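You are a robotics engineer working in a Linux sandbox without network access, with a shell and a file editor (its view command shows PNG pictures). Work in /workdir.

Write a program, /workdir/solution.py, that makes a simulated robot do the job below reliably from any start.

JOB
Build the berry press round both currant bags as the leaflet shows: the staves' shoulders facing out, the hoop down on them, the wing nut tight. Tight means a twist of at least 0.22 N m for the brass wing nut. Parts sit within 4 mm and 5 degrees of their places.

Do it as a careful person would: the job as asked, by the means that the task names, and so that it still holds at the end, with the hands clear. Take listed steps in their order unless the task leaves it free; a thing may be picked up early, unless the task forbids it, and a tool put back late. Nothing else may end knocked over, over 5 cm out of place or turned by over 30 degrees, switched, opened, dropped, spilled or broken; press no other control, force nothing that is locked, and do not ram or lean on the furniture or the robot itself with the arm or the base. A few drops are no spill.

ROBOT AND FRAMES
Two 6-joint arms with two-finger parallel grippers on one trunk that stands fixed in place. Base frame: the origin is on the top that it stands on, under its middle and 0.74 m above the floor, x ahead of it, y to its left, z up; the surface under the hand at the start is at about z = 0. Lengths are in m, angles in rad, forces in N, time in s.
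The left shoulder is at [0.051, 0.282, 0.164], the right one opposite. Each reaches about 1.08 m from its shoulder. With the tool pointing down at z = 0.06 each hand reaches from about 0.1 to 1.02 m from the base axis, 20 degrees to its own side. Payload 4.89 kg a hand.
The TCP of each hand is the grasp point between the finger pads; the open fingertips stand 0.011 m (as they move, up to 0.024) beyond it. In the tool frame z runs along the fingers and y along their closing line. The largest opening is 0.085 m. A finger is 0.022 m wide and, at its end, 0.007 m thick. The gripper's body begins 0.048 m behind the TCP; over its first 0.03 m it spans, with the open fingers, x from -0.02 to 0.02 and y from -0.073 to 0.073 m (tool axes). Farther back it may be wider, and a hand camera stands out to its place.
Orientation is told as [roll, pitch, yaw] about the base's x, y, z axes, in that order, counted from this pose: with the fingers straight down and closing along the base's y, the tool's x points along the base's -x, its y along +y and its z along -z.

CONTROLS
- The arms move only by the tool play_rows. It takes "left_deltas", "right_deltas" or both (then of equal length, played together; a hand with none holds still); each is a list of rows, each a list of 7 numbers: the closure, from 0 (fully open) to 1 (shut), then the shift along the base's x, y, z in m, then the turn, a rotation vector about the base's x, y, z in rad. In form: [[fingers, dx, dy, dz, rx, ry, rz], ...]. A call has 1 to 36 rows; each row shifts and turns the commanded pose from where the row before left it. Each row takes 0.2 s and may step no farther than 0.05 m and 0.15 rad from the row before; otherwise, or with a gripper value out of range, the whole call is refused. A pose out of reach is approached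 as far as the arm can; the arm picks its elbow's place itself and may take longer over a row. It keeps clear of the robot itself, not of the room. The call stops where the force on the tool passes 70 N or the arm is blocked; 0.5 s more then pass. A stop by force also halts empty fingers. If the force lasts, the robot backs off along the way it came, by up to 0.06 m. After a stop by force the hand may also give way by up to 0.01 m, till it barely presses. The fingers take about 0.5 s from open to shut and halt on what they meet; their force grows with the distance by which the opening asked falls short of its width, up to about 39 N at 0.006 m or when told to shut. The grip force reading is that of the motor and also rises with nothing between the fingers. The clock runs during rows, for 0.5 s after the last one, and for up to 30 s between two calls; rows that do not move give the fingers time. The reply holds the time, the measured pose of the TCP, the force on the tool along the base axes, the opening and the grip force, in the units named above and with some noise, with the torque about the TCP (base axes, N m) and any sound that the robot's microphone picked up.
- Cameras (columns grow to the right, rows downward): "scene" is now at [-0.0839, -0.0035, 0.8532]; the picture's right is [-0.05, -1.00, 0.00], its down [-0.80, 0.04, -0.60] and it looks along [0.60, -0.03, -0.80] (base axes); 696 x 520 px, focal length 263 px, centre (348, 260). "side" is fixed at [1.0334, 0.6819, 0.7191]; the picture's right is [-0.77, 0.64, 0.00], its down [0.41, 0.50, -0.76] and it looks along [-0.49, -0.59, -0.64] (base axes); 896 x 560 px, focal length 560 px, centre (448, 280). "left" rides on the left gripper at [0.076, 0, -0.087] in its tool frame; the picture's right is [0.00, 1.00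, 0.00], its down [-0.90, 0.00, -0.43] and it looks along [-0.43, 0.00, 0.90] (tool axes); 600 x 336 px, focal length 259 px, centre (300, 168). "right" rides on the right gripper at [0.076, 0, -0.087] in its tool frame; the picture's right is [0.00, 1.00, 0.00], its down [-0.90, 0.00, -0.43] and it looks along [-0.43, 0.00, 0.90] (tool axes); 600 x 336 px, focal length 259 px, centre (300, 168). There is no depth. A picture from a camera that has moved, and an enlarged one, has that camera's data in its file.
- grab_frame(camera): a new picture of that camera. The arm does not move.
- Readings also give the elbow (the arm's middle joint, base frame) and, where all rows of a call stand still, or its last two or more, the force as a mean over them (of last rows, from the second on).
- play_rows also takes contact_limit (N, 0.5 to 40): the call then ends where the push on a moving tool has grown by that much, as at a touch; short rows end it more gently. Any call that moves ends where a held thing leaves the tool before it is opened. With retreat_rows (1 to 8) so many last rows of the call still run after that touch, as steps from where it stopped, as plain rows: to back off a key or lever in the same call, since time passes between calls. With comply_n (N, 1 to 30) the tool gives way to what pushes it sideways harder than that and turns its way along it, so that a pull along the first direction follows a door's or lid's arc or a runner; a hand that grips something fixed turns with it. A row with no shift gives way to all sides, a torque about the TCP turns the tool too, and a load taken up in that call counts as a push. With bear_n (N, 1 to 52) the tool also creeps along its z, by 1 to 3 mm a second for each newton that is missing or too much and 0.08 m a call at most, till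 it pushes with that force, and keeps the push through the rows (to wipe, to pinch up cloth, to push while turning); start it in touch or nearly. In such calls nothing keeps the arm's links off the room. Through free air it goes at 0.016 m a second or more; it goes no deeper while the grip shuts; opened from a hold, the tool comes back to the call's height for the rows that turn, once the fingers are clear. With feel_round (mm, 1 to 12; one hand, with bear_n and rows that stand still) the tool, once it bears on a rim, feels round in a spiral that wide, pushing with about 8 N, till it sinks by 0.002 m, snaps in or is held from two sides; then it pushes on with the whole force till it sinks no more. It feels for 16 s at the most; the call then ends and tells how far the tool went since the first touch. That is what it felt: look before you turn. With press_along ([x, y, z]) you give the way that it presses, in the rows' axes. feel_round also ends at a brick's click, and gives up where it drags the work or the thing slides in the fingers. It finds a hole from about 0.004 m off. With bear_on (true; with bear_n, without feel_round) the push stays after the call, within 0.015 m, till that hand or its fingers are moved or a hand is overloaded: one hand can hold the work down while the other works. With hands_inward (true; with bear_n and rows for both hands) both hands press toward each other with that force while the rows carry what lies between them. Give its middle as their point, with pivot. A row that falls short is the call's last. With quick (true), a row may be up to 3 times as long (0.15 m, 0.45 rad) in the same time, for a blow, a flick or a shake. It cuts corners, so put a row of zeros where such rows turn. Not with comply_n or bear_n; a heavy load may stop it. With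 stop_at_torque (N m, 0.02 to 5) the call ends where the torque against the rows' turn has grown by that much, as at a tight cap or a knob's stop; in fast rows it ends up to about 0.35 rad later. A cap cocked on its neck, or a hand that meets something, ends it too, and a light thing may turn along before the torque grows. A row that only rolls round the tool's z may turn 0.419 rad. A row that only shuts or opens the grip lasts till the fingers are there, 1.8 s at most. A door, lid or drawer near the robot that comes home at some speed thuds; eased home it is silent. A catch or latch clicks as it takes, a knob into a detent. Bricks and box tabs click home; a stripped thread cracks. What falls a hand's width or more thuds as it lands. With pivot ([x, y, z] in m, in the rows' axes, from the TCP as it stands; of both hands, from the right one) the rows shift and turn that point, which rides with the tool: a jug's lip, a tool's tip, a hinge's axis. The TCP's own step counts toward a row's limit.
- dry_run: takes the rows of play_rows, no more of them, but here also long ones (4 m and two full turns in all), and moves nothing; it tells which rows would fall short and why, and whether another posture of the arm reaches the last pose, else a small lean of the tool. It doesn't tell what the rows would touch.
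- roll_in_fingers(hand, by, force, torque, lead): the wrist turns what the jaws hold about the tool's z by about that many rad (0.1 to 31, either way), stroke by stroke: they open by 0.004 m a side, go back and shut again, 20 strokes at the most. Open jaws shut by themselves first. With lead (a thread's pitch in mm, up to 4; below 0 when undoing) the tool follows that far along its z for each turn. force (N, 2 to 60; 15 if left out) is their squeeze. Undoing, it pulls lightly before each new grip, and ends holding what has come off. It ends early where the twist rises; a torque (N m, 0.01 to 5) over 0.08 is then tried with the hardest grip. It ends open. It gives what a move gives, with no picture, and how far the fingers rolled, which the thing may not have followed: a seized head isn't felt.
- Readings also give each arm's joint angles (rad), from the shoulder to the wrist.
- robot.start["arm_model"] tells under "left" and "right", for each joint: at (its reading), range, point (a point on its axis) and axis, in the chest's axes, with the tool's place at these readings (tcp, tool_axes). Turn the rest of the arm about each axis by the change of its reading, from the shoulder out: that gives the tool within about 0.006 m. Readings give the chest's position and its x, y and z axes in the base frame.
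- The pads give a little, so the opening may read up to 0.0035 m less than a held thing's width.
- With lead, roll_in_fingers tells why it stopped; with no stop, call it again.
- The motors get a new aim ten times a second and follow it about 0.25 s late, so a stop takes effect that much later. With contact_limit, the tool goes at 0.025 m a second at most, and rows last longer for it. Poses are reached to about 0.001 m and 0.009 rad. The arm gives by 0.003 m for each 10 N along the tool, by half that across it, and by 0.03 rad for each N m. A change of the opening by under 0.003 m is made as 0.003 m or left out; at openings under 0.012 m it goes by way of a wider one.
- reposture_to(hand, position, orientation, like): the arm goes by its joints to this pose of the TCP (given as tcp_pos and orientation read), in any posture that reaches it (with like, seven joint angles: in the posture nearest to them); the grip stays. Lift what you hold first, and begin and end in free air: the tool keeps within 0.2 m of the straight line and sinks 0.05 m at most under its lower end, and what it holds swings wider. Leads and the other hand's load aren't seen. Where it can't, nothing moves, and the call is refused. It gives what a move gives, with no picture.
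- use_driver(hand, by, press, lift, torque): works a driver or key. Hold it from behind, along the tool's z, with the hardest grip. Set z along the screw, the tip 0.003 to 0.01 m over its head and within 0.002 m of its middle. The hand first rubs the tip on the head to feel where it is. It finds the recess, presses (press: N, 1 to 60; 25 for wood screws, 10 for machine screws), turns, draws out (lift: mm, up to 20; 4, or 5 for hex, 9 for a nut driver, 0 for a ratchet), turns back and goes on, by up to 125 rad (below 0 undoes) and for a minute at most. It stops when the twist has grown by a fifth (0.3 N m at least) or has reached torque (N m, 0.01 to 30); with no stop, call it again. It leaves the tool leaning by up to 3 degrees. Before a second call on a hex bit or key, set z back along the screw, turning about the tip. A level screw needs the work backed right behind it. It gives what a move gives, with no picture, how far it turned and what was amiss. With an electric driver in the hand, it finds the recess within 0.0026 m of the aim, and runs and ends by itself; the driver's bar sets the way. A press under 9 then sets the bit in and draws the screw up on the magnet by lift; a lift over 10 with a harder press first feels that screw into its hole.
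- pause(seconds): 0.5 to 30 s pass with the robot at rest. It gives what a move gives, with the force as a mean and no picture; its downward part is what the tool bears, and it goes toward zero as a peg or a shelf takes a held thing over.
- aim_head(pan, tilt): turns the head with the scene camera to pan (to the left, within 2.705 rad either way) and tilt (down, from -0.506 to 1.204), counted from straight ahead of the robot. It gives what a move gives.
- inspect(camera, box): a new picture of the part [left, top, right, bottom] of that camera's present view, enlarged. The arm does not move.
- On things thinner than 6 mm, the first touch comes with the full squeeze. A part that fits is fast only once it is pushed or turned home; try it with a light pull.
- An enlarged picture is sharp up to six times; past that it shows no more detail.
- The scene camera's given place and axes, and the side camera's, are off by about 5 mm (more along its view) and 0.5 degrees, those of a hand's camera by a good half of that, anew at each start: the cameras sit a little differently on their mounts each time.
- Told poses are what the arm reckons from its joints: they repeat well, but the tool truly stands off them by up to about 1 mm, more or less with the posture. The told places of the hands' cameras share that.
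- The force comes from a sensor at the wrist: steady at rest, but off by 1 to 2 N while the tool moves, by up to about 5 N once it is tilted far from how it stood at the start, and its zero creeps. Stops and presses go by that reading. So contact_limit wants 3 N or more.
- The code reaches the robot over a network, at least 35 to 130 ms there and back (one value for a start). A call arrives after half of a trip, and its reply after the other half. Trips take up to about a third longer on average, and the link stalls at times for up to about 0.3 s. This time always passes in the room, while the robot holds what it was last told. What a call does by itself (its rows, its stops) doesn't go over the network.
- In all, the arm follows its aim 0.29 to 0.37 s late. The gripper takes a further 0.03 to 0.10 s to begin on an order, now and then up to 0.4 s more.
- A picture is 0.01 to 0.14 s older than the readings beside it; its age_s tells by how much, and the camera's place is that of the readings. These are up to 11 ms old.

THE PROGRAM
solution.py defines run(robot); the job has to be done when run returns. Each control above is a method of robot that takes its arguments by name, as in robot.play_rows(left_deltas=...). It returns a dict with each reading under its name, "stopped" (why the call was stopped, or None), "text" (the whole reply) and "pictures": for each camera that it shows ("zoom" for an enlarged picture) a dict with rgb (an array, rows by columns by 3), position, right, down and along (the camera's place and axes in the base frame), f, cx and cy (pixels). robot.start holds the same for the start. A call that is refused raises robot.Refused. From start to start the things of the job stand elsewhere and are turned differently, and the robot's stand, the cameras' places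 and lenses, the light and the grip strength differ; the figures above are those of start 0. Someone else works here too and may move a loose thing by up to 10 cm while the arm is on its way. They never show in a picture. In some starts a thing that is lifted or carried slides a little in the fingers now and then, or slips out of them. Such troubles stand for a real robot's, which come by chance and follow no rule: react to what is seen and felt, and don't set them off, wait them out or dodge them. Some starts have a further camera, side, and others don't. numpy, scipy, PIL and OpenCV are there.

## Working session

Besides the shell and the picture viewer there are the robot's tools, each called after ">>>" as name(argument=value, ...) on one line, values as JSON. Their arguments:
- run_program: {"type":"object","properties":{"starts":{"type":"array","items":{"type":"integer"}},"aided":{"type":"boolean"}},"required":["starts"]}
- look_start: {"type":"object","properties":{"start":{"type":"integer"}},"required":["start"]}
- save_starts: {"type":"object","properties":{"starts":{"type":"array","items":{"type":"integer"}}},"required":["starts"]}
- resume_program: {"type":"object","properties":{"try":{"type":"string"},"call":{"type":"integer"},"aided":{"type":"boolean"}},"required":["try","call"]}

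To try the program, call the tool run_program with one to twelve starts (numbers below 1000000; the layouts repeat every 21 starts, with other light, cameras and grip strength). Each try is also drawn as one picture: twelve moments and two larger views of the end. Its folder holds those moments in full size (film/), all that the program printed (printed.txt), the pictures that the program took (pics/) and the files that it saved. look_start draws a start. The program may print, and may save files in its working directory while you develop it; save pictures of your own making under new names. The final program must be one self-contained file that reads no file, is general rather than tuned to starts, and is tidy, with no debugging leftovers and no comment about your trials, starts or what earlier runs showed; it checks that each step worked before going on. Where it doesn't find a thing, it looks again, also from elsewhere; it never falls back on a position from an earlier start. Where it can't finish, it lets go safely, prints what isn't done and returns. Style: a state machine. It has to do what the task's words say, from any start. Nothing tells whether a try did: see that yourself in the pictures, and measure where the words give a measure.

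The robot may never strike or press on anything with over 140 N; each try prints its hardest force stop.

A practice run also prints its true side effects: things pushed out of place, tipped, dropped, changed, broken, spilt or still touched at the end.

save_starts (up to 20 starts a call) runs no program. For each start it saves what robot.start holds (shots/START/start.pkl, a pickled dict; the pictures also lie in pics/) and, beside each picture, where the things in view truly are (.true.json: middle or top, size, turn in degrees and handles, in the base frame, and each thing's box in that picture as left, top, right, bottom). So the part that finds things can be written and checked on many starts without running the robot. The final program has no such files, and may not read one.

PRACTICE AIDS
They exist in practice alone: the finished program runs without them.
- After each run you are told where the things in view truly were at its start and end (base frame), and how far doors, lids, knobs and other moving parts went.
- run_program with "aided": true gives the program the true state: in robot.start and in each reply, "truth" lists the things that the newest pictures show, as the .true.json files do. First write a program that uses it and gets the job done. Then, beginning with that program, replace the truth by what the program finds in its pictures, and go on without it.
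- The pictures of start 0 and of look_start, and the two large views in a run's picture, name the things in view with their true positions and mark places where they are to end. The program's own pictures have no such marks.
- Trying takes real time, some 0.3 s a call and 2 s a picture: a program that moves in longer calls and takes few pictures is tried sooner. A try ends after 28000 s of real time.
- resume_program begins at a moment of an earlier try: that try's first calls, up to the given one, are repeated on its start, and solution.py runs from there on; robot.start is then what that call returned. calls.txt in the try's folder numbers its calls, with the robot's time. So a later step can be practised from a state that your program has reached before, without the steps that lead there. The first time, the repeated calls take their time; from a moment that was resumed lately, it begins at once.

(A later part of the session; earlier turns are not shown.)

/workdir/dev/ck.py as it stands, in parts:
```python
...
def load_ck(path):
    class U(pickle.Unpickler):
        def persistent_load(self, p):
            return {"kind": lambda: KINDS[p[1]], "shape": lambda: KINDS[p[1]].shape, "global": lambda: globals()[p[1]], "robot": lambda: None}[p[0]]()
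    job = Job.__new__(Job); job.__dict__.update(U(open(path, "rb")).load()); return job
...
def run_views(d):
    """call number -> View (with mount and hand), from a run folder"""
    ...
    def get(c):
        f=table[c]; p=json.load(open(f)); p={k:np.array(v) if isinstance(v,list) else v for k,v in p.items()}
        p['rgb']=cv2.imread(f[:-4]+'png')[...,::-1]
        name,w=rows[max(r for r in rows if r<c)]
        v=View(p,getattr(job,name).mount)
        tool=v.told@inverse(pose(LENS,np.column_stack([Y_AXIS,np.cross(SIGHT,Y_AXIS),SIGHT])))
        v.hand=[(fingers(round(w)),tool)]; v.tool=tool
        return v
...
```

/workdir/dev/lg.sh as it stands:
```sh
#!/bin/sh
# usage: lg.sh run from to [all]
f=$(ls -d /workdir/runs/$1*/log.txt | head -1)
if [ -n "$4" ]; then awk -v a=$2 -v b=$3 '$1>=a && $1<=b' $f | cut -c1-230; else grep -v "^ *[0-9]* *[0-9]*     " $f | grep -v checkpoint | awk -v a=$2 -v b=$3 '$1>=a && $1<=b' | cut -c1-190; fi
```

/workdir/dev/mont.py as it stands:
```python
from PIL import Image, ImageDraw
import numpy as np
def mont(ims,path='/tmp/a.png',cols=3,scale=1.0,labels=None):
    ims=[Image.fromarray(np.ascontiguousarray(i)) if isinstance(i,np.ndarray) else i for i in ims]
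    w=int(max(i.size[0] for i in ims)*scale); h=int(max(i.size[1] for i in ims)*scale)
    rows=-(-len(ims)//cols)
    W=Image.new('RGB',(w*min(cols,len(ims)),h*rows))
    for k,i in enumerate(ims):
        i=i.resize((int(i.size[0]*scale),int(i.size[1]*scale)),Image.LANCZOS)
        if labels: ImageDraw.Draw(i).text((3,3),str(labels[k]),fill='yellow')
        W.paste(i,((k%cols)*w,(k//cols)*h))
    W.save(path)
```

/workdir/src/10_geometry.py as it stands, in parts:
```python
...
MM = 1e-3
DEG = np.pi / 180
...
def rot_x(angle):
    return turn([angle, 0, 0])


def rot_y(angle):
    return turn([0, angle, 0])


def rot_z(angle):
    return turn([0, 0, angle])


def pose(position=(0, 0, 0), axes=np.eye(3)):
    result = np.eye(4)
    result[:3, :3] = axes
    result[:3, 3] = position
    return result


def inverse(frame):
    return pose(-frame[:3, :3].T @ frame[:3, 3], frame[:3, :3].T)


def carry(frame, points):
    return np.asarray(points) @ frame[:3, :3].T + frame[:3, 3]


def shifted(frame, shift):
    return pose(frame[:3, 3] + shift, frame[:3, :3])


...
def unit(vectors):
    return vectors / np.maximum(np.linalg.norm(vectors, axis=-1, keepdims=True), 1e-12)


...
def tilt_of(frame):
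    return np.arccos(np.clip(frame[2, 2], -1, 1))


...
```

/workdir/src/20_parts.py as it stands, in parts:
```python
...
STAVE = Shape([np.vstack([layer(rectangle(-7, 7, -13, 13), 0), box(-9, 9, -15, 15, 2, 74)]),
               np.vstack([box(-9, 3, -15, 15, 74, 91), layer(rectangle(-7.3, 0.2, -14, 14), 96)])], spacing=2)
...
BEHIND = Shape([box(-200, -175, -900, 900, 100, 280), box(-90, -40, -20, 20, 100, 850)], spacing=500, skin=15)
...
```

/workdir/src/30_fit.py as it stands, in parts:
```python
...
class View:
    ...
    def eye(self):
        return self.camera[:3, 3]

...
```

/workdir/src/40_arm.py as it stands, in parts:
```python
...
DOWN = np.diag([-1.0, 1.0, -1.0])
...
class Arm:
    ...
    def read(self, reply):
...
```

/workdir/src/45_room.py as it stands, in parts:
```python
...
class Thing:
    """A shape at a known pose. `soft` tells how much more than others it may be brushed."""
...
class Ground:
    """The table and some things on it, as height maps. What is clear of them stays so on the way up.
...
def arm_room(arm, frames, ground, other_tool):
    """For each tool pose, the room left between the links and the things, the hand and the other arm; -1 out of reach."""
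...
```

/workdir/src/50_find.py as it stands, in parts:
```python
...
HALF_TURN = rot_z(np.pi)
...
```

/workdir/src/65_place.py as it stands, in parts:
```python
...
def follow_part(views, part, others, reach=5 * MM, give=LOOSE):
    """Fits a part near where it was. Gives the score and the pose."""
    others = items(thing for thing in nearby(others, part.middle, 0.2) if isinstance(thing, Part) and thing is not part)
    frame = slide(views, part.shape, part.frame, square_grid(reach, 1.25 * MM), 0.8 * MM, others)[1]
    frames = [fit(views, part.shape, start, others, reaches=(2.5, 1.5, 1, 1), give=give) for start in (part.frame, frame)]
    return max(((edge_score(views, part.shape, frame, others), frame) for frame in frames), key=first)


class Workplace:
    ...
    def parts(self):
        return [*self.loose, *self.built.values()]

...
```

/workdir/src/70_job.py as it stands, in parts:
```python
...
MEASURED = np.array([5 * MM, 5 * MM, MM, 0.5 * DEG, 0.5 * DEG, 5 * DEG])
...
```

View /tmp/a.png

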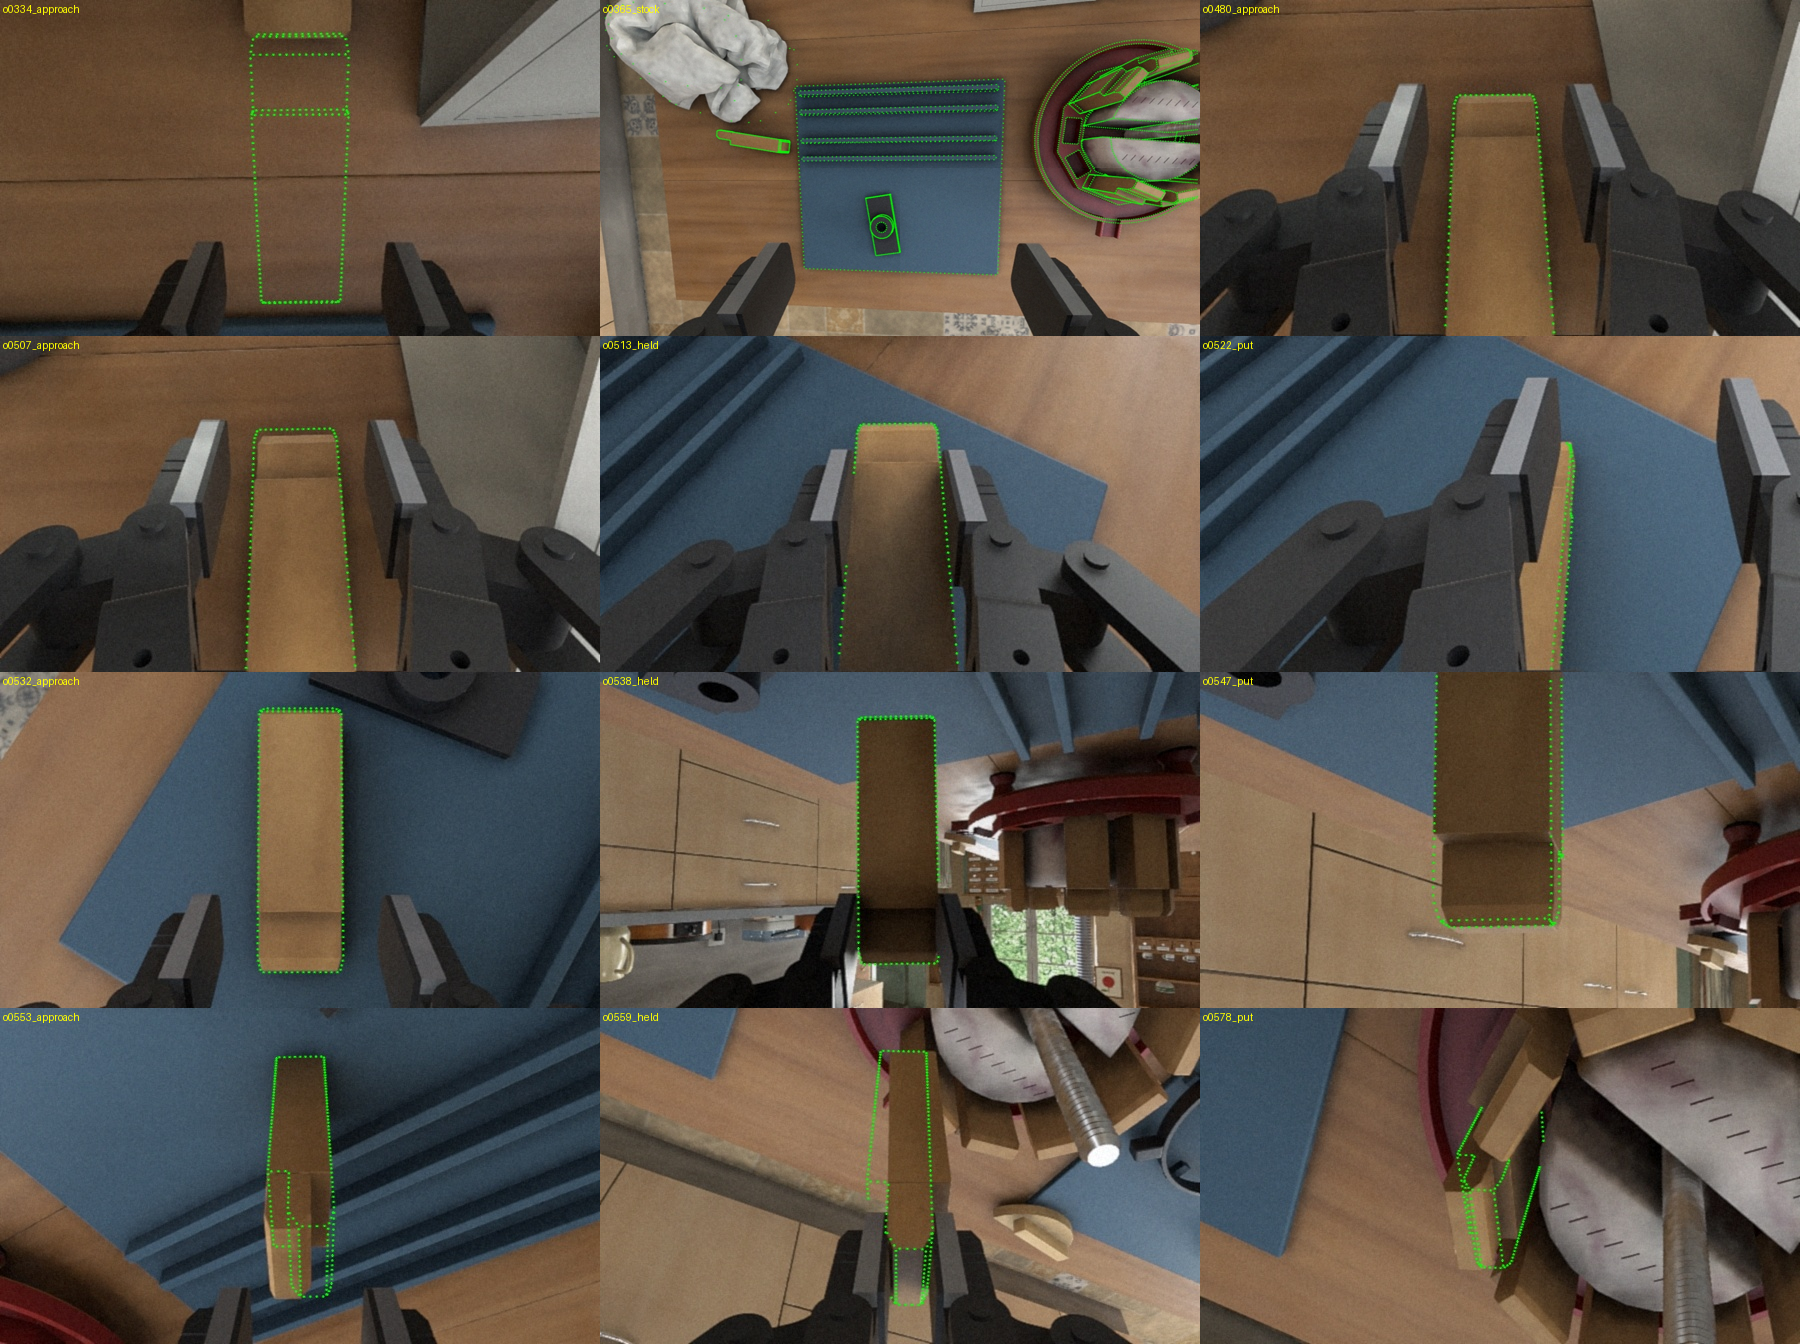

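```bash
cd /workdir && dev/lg.sh 019_start4 417 422 all; dev/lg.sh 019_start4 452 456 all; for s in 4 5 6 7 9 10 18; do echo "-- $s"; grep -h " leaflet " runs/019_start$s/log.txt | cut -c1-60 | tr '\n' '|'; echo; done; grep -n -B12 -A3 '!!' runs/019_start7/log.txt | cut -c1-200 | tail -14; grep -n -B12 -A1 '!!' runs/019_start18/log.txt | cut -c1-200
```

```text
 417   516   seen 0.627 [-1.8 0.1 0] 0.0952 tilt 87.4 z 0.488
 418   518     right 12 {} at [232.9 -243.7 188.8] roll 2.96 F [1.8 0.6 -0.2] T [-0.08 0.23 0.08] w 46.1 None
 419   520     right 10 {'contact_limit': 8} at [233.4 -243.8 86.2] roll 2.97 F [2.1 0.5 -0.8] T [-0.04 0.28 0.06] w 46.1 stopped in row 8 (right hand): the force on the tool changed by as much as was asked; the commanded pose now
 419   520 !! Setback the hand met something on its way down
 420   522     right 21 {'contact_limit': 15} at [232.9 -243.9 188.7] roll 2.97 F [2.3 0 -0.5] T [0.02 0.3 0.03] w 46.1 None
 421   524     right 30 {} at [506.2 -573.6 440.2] roll 0.743 F [2.6 -0.3 0.3] T [0.08 0.32 0.14] w 46.1 None
 422   525     right 3 {} at [506.2 -573.6 440.1] roll 0.743 F [2.7 -0.3 0.1] T [0.09 0.34 0.15] w 84.7 None
 452   560   seen 0.671 [-0.211 -0.414 0.014] 0.744 tilt 89.7 z 0.735
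 453   562     right 12 {} at [229.8 -243.8 192.7] roll -0.179 F [2.3 0.9 -0.4] T [-0.08 0.32 0.08] w 46.1 None
 454   564     right 10 {'contact_limit': 8} at [229.9 -244.0 88.9] roll -0.171 F [2.2 0.5 -0.8] T [-0.03 0.31 0.07] w 46.1 stopped in row 8 (right hand): the force on the tool changed by as much as was asked; the commanded pose n
 454   564 !! Setback the hand met something on its way down
 455   567     right 22 {'contact_limit': 15} at [229.9 -244.0 194.1] roll -0.171 F [1.7 0.6 -1.2] T [-0.05 0.25 0.07] w 46.1 None
 456   568     right 14 {} at [539.7 -451.4 391.7] roll 0.328 F [1.9 0.3 -0.7] T [-0.01 0.28 0.08] w 46.1 None
-- 4
   3     3 leaflet 0.757 [0.277 -0.012] 2.52|  14    14 leaflet 0.741 [0.276 0.004] 2.19|1296  1631 leaflet 0.721 [0.232 0.01] 6.5|1305  1645 leaflet 0.733 [0.274 -0.013] 5.93|1306  1647 leaflet 0.728 [0.274 -0.013] 5.92|
-- 5
   3     3 leaflet 0.755 [0.292 0.005] 3.67|
-- 6
   3     3 leaflet 0.823 [0.288 0.025] 3.38|  14    14 leaflet 0.835 [0.293 0.005] 3.09| 647   829 leaflet 0.833 [0.293 0.005] 3.09| 656   837 leaflet 0.839 [0.293 0.023] 2.24| 657   839 leaflet 0.839 [0.293 0.023] 2.24|
-- 7
   3     3 leaflet 0.838 [0.29 0.088] 4.32|  14    15 leaflet 0.844 [0.3 0.009] 5.04| 667   867 leaflet 0.848 [0.3 0.009] 5.03| 676   876 leaflet 0.841 [0.298 0.085] 5.12| 677   877 leaflet 0.843 [0.298 0.085] 5.13|
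-- 9
   3     3 leaflet 0.791 [0.269 -0.024] 4.68|  14    14 leaflet 0.785 [0.267 0.008] 4.23| 667   871 leaflet 0.789 [0.267 0.008] 4.23| 676   879 leaflet 0.797 [0.268 -0.023] 4.72| 677   880 leaflet 0.797 [0.268 -0.023] 4.72|
-- 10
   3     3 leaflet 0.784 [0.29 -0.034] -7.19|  14    14 leaflet 0.776 [0.294 -0.015] -8.02| 649   855 leaflet 0.782 [0.294 -0.015] -8.02| 658   864 leaflet 0.789 [0.293 -0.034] -8.03| 659   865 leaflet 0.791 [0.293 -0.034] -8.03|
-- 18
   3     3 leaflet 0.746 [0.259 -0.102] 0.813|  14    16 leaflet 0.761 [0.258 0.001] 0.421| 670   875 leaflet 0.755 [0.27 -0.003] -2.4| 679   886 leaflet 0.759 [0.26 -0.102] -2.15| 680   887 leaflet 0.756 [0.26 -0.102] -2.09|
346- 330   421     right 14 {} at [528.5 -226.8 212.0] roll 0.00628 F [-0.8 -0.9 -0.5] T [0.14 -0.11 0.03] w 28.1 None
347- 331   422   seen 0.873 [0.246 -0.061 -0.016] 0.273 tilt 0.0285 z 8.8
348- 332   422     right 6 {} at [536.2 -277.6 151.1] roll 0.129 F [-1.1 -0.8 -0.6] T [0.12 -0.16 0.01] w 28.1 None
349- 333   423     right 4 {'contact_limit': 8} at [535.0 -277.6 141.6] roll 0.119 F [-0.9 -0.9 -0.2] T [0.15 -0.11 0.04] w 28.1 None
350- 334   424   seen 0.885 [-0.143 0.061 0.117] 0.0756 tilt 0.0624 z 8.9
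351- 335   424     right 4 {} at [534.9 -277.6 141.5] roll 0.119 F [-0.8 -0.8 -0.2] T [0.12 -0.1 0.03] w 28.1 None
352- 336   425     right 8 {'contact_limit': 6} at [535.6 -277.7 112.3] roll 0.119 F [-0.7 -0.8 -0.4] T [0.14 -0.11 0.03] w 28.1 None
353- 337   427     right 3 {} at [535.6 -277.7 112.3] roll 0.119 F [-0.7 -1 -0.6] T [0.15 -0.12 0.05] w 11.9 None
354- 337   427   gripped -0.1 34.7 [-0.7 -1 -0.6]
355- 338   428     right 6 {'contact_limit': 20} at [535.6 -277.5 132.3] roll 0.119 F [-0.9 -1.2 -0.6] T [0.18 -0.14 0.04] w 0 stopped in row 6 (right hand): the held thing left the tool; the commande
356: 338   428 !! Setback the stave did not come up
357- 339   429     right 3 {} at [535.6 -277.5 132.3] roll 0.119 F [-1 -1 -0.6] T [0.16 -0.16 0.02] w 7.9 None
358- 340   430     right 9 {'contact_limit': 15} at [535.4 -277.6 171.9] roll 0.119 F [-0.7 -1 -0.8] T [0.17 -0.12 0.02] w 7.9 None
359- 341   431     right 12 {} at [525.1 -488.7 346.2] roll 0.497 F [-0.2 0 1.6] T [-0.05 -0.1 0.01] w 7.9 None
480- 441   573 == board 1 left [0.651 0.404 0.019] merit 0.437 16 3 give 0 t 836.5
481- 442   575     left 3 {} at [370.7 -83.3 200.4] roll 2.51 F [1.3 -0.4 -0.5] T [0.05 0.14 0.12] w 30.1 None
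482- 443   579     left 36 {} at [704.4 424.6 154.9] roll -1.03 F [0.2 0.4 0] T [-0.03 -0.01 0.05] w 30.1 None
483- 444   579     left 3 {} at [704.8 424.4 142.9] roll -1.03 F [0 0.4 0] T [-0.05 -0.05 0.03] w 30.1 None
484- 445   580   seen 0.848 [-0.23 -0.061 -0.277] 0.242 tilt 9.15 z 0.43
485- 446   581     left 6 {} at [666.8 390.4 82.1] roll -0.991 F [0.9 -0.1 0.2] T [0.03 0.1 0.01] w 30.1 None
486- 447   582     left 4 {'contact_limit': 8} at [667.2 390.6 78.5] roll -0.986 F [0.7 -0.2 0.5] T [0.04 0.04 0.02] w 30.1 None
487- 448   583   seen 0.57 [-0.1 -0.3 -1] 0.168 tilt 9.28 z -0.566
488- 449   583     left 4 {} at [667.0 391.7 77.3] roll -0.994 F [0.4 0 0.7] T [0.02 0.01 0] w 30.1 None
489- 450   585     left 8 {'contact_limit': 6} at [664.8 388.2 47.5] roll -0.991 F [0.3 0.3 -0.2] T [-0.03 0.01 0.05] w 30.1 None
490- 451   585     left 3 {} at [664.8 388.3 47.5] roll -0.991 F [0.4 0.4 -0.1] T [-0.03 0.03 0.05] w 0 None
491- 451   585   gripped -14 17.4 [0.4 0.4 -0.1]
492: 451   585 !! Setback the fingers did not close on the board
493- 452   586     left 3 {} at [664.7 388.3 47.4] roll -0.991 F [0.6 0.7 -0.2] T [-0.07 0.06 0.06] w 8.1 None
```

```bash
cd /workdir && cat > dev/t1.py <<'EOF'
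exec(open('/workdir/dev/ck.py').read())
class A: pass
L,R=A(),A(); L.side,R.side=1,-1; L.other,R.other=R,L
for a in (L,R): a.pose=pose([0.40,0.26*a.side,0.42],DOWN)
frame=pose([0.286,0.123,0],rot_z(-0.88*DEG)); offset=carry(frame,[-0.115,0,0.215])[1]; shift=-offset/frame[1,1]*frame[:3,1]
down, behind = unit(frame[:3, :3] @ [143, 0, -267.5]), Ground([Thing(BEHIND,np.eye(4))])
arm=R
for along in np.arange(0,0.191,0.03):
  row=[]
  for lean in range(-30,31,10):
    closing = arm.side * unit(np.cross(down, frame[:3, 1]))
    approach = np.cos(lean * DEG) * down - arm.side * np.sin(lean * DEG) * frame[:3, 1]
    grip = pose(carry(frame, [-0.144, arm.side * along, 0.267]) + 5 * MM * down, np.column_stack([np.cross(closing, approach), closing, approach]))
    tools = np.array([shifted(grip, share * shift - back * down) for share in (0, 1) for back in (0, 0.06)])
    row.append((arm_room(arm, tools, behind, arm.other.pose)*1000).round().astype(int).tolist())
  print(round(along,2),*row)
EOF
python dev/t1.py
```

```text
0.0 [-48, -55, 3, -18] [-28, -36, -9, -30] [-1, -6, -7, -30] [-13, -35, -3, -25] [-13, -35, 8, -19] [-6, -25, 25, 11] [9, -16, 29, 24]
0.03 [-32, -38, 0, -24] [-6, -12, -8, -28] [-8, -28, -4, -29] [-15, -37, 4, -25] [-11, -31, 21, -1] [0, -25, 27, 23] [18, -10, 25, 23]
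0.06 [-11, -16, -2, -24] [4, -13, -1, -26] [-12, -35, 5, -23] [-16, -37, 13, -11] [-6, -31, 25, 22] [9, -18, 23, 24] [25, -1, 14, 15]
0.09 [13, 4, 4, -17] [-7, -29, 6, -17] [-15, -37, 9, -17] [-6, -31, 24, 13] [1, -23, 23, 23] [14, -12, 14, 17] [26, 19, -6, 0]
0.12 [5, -16, 9, -15] [-9, -31, 11, -16] [-9, -30, 24, 4] [-4, -27, 25, 22] [7, -21, 15, 19] [25, 7, -4, 4] [28, 24, -35, -23]
0.15 [0, -23, 19, -9] [-9, -29, 22, -1] [-5, -30, 25, 22] [4, -25, 17, 22] [18, -4, 0, 10] [26, 23, -29, -13] [26, 24, -1000, -1000]
0.18 [-2, -24, 25, 1] [0, -26, 26, 22] [5, -22, 19, 23] [11, -14, 5, 15] [25, 20, -20, -4] [24, 23, -1000, -1000] [16, 17, -1000, -1000]
```

```bash
cd /workdir
cat > dev/t1.py <<'EOF'
exec(open('/workdir/dev/ck.py').read())
def flipped(frame,flip):
    middle=pose(STAVE.middle); return frame@middle@pose(axes=flip)@inverse(middle)
for run in sys.argv[1:]:
    d=glob.glob('/workdir/runs/'+run)[0]; get=run_views(d); lines=open(d+'/log.txt').read().split('\n')
    cks={int(os.path.basename(f)[2:6]):f for f in glob.glob(d+'/ck????.pkl')}
    steps=[(int(l.split()[0]),l) for l in lines if ' == ' in l]
    seen=[int(l.split()[0]) for l in lines if '   seen ' in l]
    out=[]
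    for (c,l),(c2,l2) in zip(steps,steps[1:]):
        if 'stave' not in l: continue
        ss=[s for s in seen if c<s<=c2]
        if len(ss)<3: continue
        after=load_ck(cks[c2]); before=load_ck(cks[c])
        mid=np.array([float(x) for x in re.search(r'\[(.*?)\]',l)[1].split()])
        p0=min(before.loose,key=lambda p:np.linalg.norm(p.middle-mid)); row=l.split('== stave')[1].split()[0]
        last=[k for k in range(ss[-1]-7,ss[-1]+1)]
        def pics(cs):
            vs=[]
            for k in cs:
                try: vs.append(get(k))
                except KeyError: pass
            return vs
        after_views=pics(last); after_views=[after_views[0],after_views[-1]]
        for job,p,vs in ((before,p0,pics(ss[:1])),(before,p0,pics(ss[:2])),(after,after.part,after_views)):
            s0,f=follow_part(vs,p,job.parts(),5*MM,MEASURED); keep=p.frame; sc=[]
            for flip in ([HALF_TURN] if tilt_of(f)<0.7 else [HALF_TURN,rot_x(np.pi),rot_y(np.pi)]):
                p.frame=flipped(f,flip); sc.append(follow_part(vs,p,job.parts(),5*MM,MEASURED)[0])
            p.frame=keep
            row+=f" {s0:.2f}{max(sc)-s0:+.2f}"
        out.append(row)
    print(run,' | '.join(out))
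EOF
(python dev/t1.py 019_start4 019_start5 019_start6 > /tmp/d1.txt 2>&1 & python dev/t1.py 019_start9 019_start10 019_start18 > /tmp/d2.txt 2>&1; wait); cat /tmp/d1.txt /tmp/d2.txt
```

```text
019_start4 0 0.83-0.19 0.87-0.30 0.79-0.28 | 9 0.78-0.20 0.76-0.23 0.77-0.28 | 1 0.85-0.22 0.87-0.27 0.82-0.26 | 8 0.77-0.19 0.79-0.24 0.73-0.21 | 2 0.82-0.17 0.85-0.22 0.83-0.25 | 3 0.88-0.27 0.86-0.26 0.78-0.23 | 7 0.81-0.20 0.79-0.24 0.76-0.21 | 4 0.87-0.25 0.90-0.28 0.77-0.24 | None 0.79-0.20 0.88-0.22 0.89-0.17 | 5 0.81+0.00 0.86-0.13 0.76-0.21 | None 0.70+0.03 0.63+0.07 0.80+0.10 | None 0.79+0.05 0.76+0.09 0.74+0.12 | 6 0.61+0.23 0.62+0.25 0.49+0.30
019_start5 0 0.76-0.22 0.81-0.26 0.80-0.28 | 9 0.71-0.21 0.77-0.25 0.78-0.28 | 1 0.86-0.24 0.89-0.28 0.83-0.29 | 8 0.87-0.21 0.88-0.23 0.80-0.31 | 2 0.81-0.18 0.83-0.22 0.83-0.28 | 7 0.76-0.24 0.81-0.26 0.73-0.22 | 3 0.80-0.25 0.85-0.29 0.81-0.25 | 6 0.82-0.28 0.85-0.31 0.84-0.33 | 4 0.81+0.00 0.89-0.12 0.81-0.22 | None 0.76-0.01 0.81-0.03 0.89-0.09 | None 0.91-0.12 0.94-0.17 0.85-0.12 | 5 0.80-0.22 0.85-0.27 0.76-0.28
019_start6 0 0.87-0.27 0.87-0.29 0.81-0.33 | 9 0.82-0.32 0.83-0.32 0.79-0.26 | 8 0.77-0.24 0.84-0.30 0.78-0.32 | 2 0.86-0.33 0.86-0.32 0.79-0.30 | 7 0.88-0.27 0.90-0.30 0.73-0.24 | 3 0.77-0.25 0.84-0.29 0.79-0.28 | 4 0.81-0.28 0.82-0.28 0.80-0.29 | 6 0.91-0.28 0.93-0.31 0.75-0.26 | 5 0.86-0.27 0.88-0.29 0.81-0.28 | None 0.83-0.18 0.88-0.19 0.87-0.16 | None 0.92-0.22 0.93-0.20 0.92-0.20 | 1 0.81-0.25 0.87-0.31 0.82-0.31
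019_start9 0 0.75-0.25 0.78-0.27 0.75-0.31 | 9 0.71-0.23 0.76-0.28 0.77-0.30 | 1 0.82-0.23 0.85-0.31 0.80-0.32 | 8 0.76-0.28 0.80-0.27 0.75-0.31 | 2 0.81-0.22 0.84-0.26 0.82-0.32 | 7 0.70-0.23 0.76-0.29 0.69-0.23 | 3 0.87-0.27 0.87-0.30 0.76-0.28 | None 0.77-0.17 0.83-0.22 0.87-0.23 | 6 0.76+0.00 0.85-0.19 0.78-0.33 | None 0.90-0.13 0.91-0.13 0.87-0.11 | 4 0.72+0.00 0.84-0.20 0.77-0.25 | None 0.78+0.02 0.83-0.00 0.89-0.31 | 5 0.88-0.29 0.88-0.30 0.79-0.32
019_start10 5 0.86-0.31 0.89-0.38 0.78-0.30 | 6 0.89-0.29 0.91-0.32 0.81-0.32 | 4 0.79-0.26 0.84-0.31 0.79-0.31 | 7 0.86-0.24 0.89-0.26 0.83-0.32 | 3 0.90-0.30 0.90-0.28 0.79-0.33 | 8 0.82-0.29 0.84-0.30 0.78-0.28 | 2 0.83-0.26 0.87-0.29 0.74-0.25 | 1 0.82+0.00 0.92-0.21 0.78-0.28 | None 0.84-0.03 0.85-0.03 0.94-0.27 | 9 0.91-0.29 0.92-0.34 0.80-0.30 | None 0.84-0.04 0.86-0.03 0.93-0.24 | 0 0.90-0.30 0.91-0.34 0.80-0.28
019_start18 0 0.79-0.25 0.85-0.29 0.81-0.31 | 1 0.91-0.29 0.94-0.32 0.82-0.32 | 9 0.78-0.25 0.85-0.29 0.79-0.31 | 2 0.87-0.25 0.90-0.33 0.83-0.32 | 3 0.88-0.27 0.91-0.33 0.81-0.30 | 8 0.75-0.23 0.82-0.25 0.81-0.31 | 7 0.88-0.28 0.92-0.31 0.76-0.25 | 4 0.90-0.30 0.92-0.33 0.82-0.31 | 6 0.87-0.32 0.91-0.34 0.82-0.32 | None 0.90-0.17 0.92-0.21 0.91-0.23 | 5 0.83-0.00 0.91-0.19 0.87-0.33
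```

```bash
cd /workdir; wc -l src/*.py dev/*.py; cat build.sh
```

```text
   255 src/10_geometry.py
    70 src/20_parts.py
   237 src/30_fit.py
   172 src/40_arm.py
   126 src/45_room.py
   222 src/50_find.py
   222 src/60_plan.py
   241 src/65_place.py
   526 src/70_job.py
     7 dev/basemake.py
    34 dev/caltest.py
    33 dev/ck.py
    79 dev/collect.py
    19 dev/data.py
    42 dev/dropsim.py
    19 dev/exp.py
    29 dev/findtest.py
    23 dev/grid.py
    20 dev/heldtest.py
    19 dev/leaf.py
    50 dev/lib.py
    12 dev/mont.py
    19 dev/names.py
    29 dev/plansim.py
    39 dev/plantest.py
    32 dev/t1.py
    63 dev/tail.py
    23 dev/why.py
    31 dev/x0.py
    30 dev/x1.py
  2723 total
#!/bin/sh
cd /workdir
if [ "$1" = final ]; then cat src/*.py | grep -v '# dev$' | sed 's/  # final$//' > solution.py
else cat src/*.py dev/tail.py | grep -v '# final$' > solution.py; fi
python -m py_compile solution.py && wc -l solution.py
```

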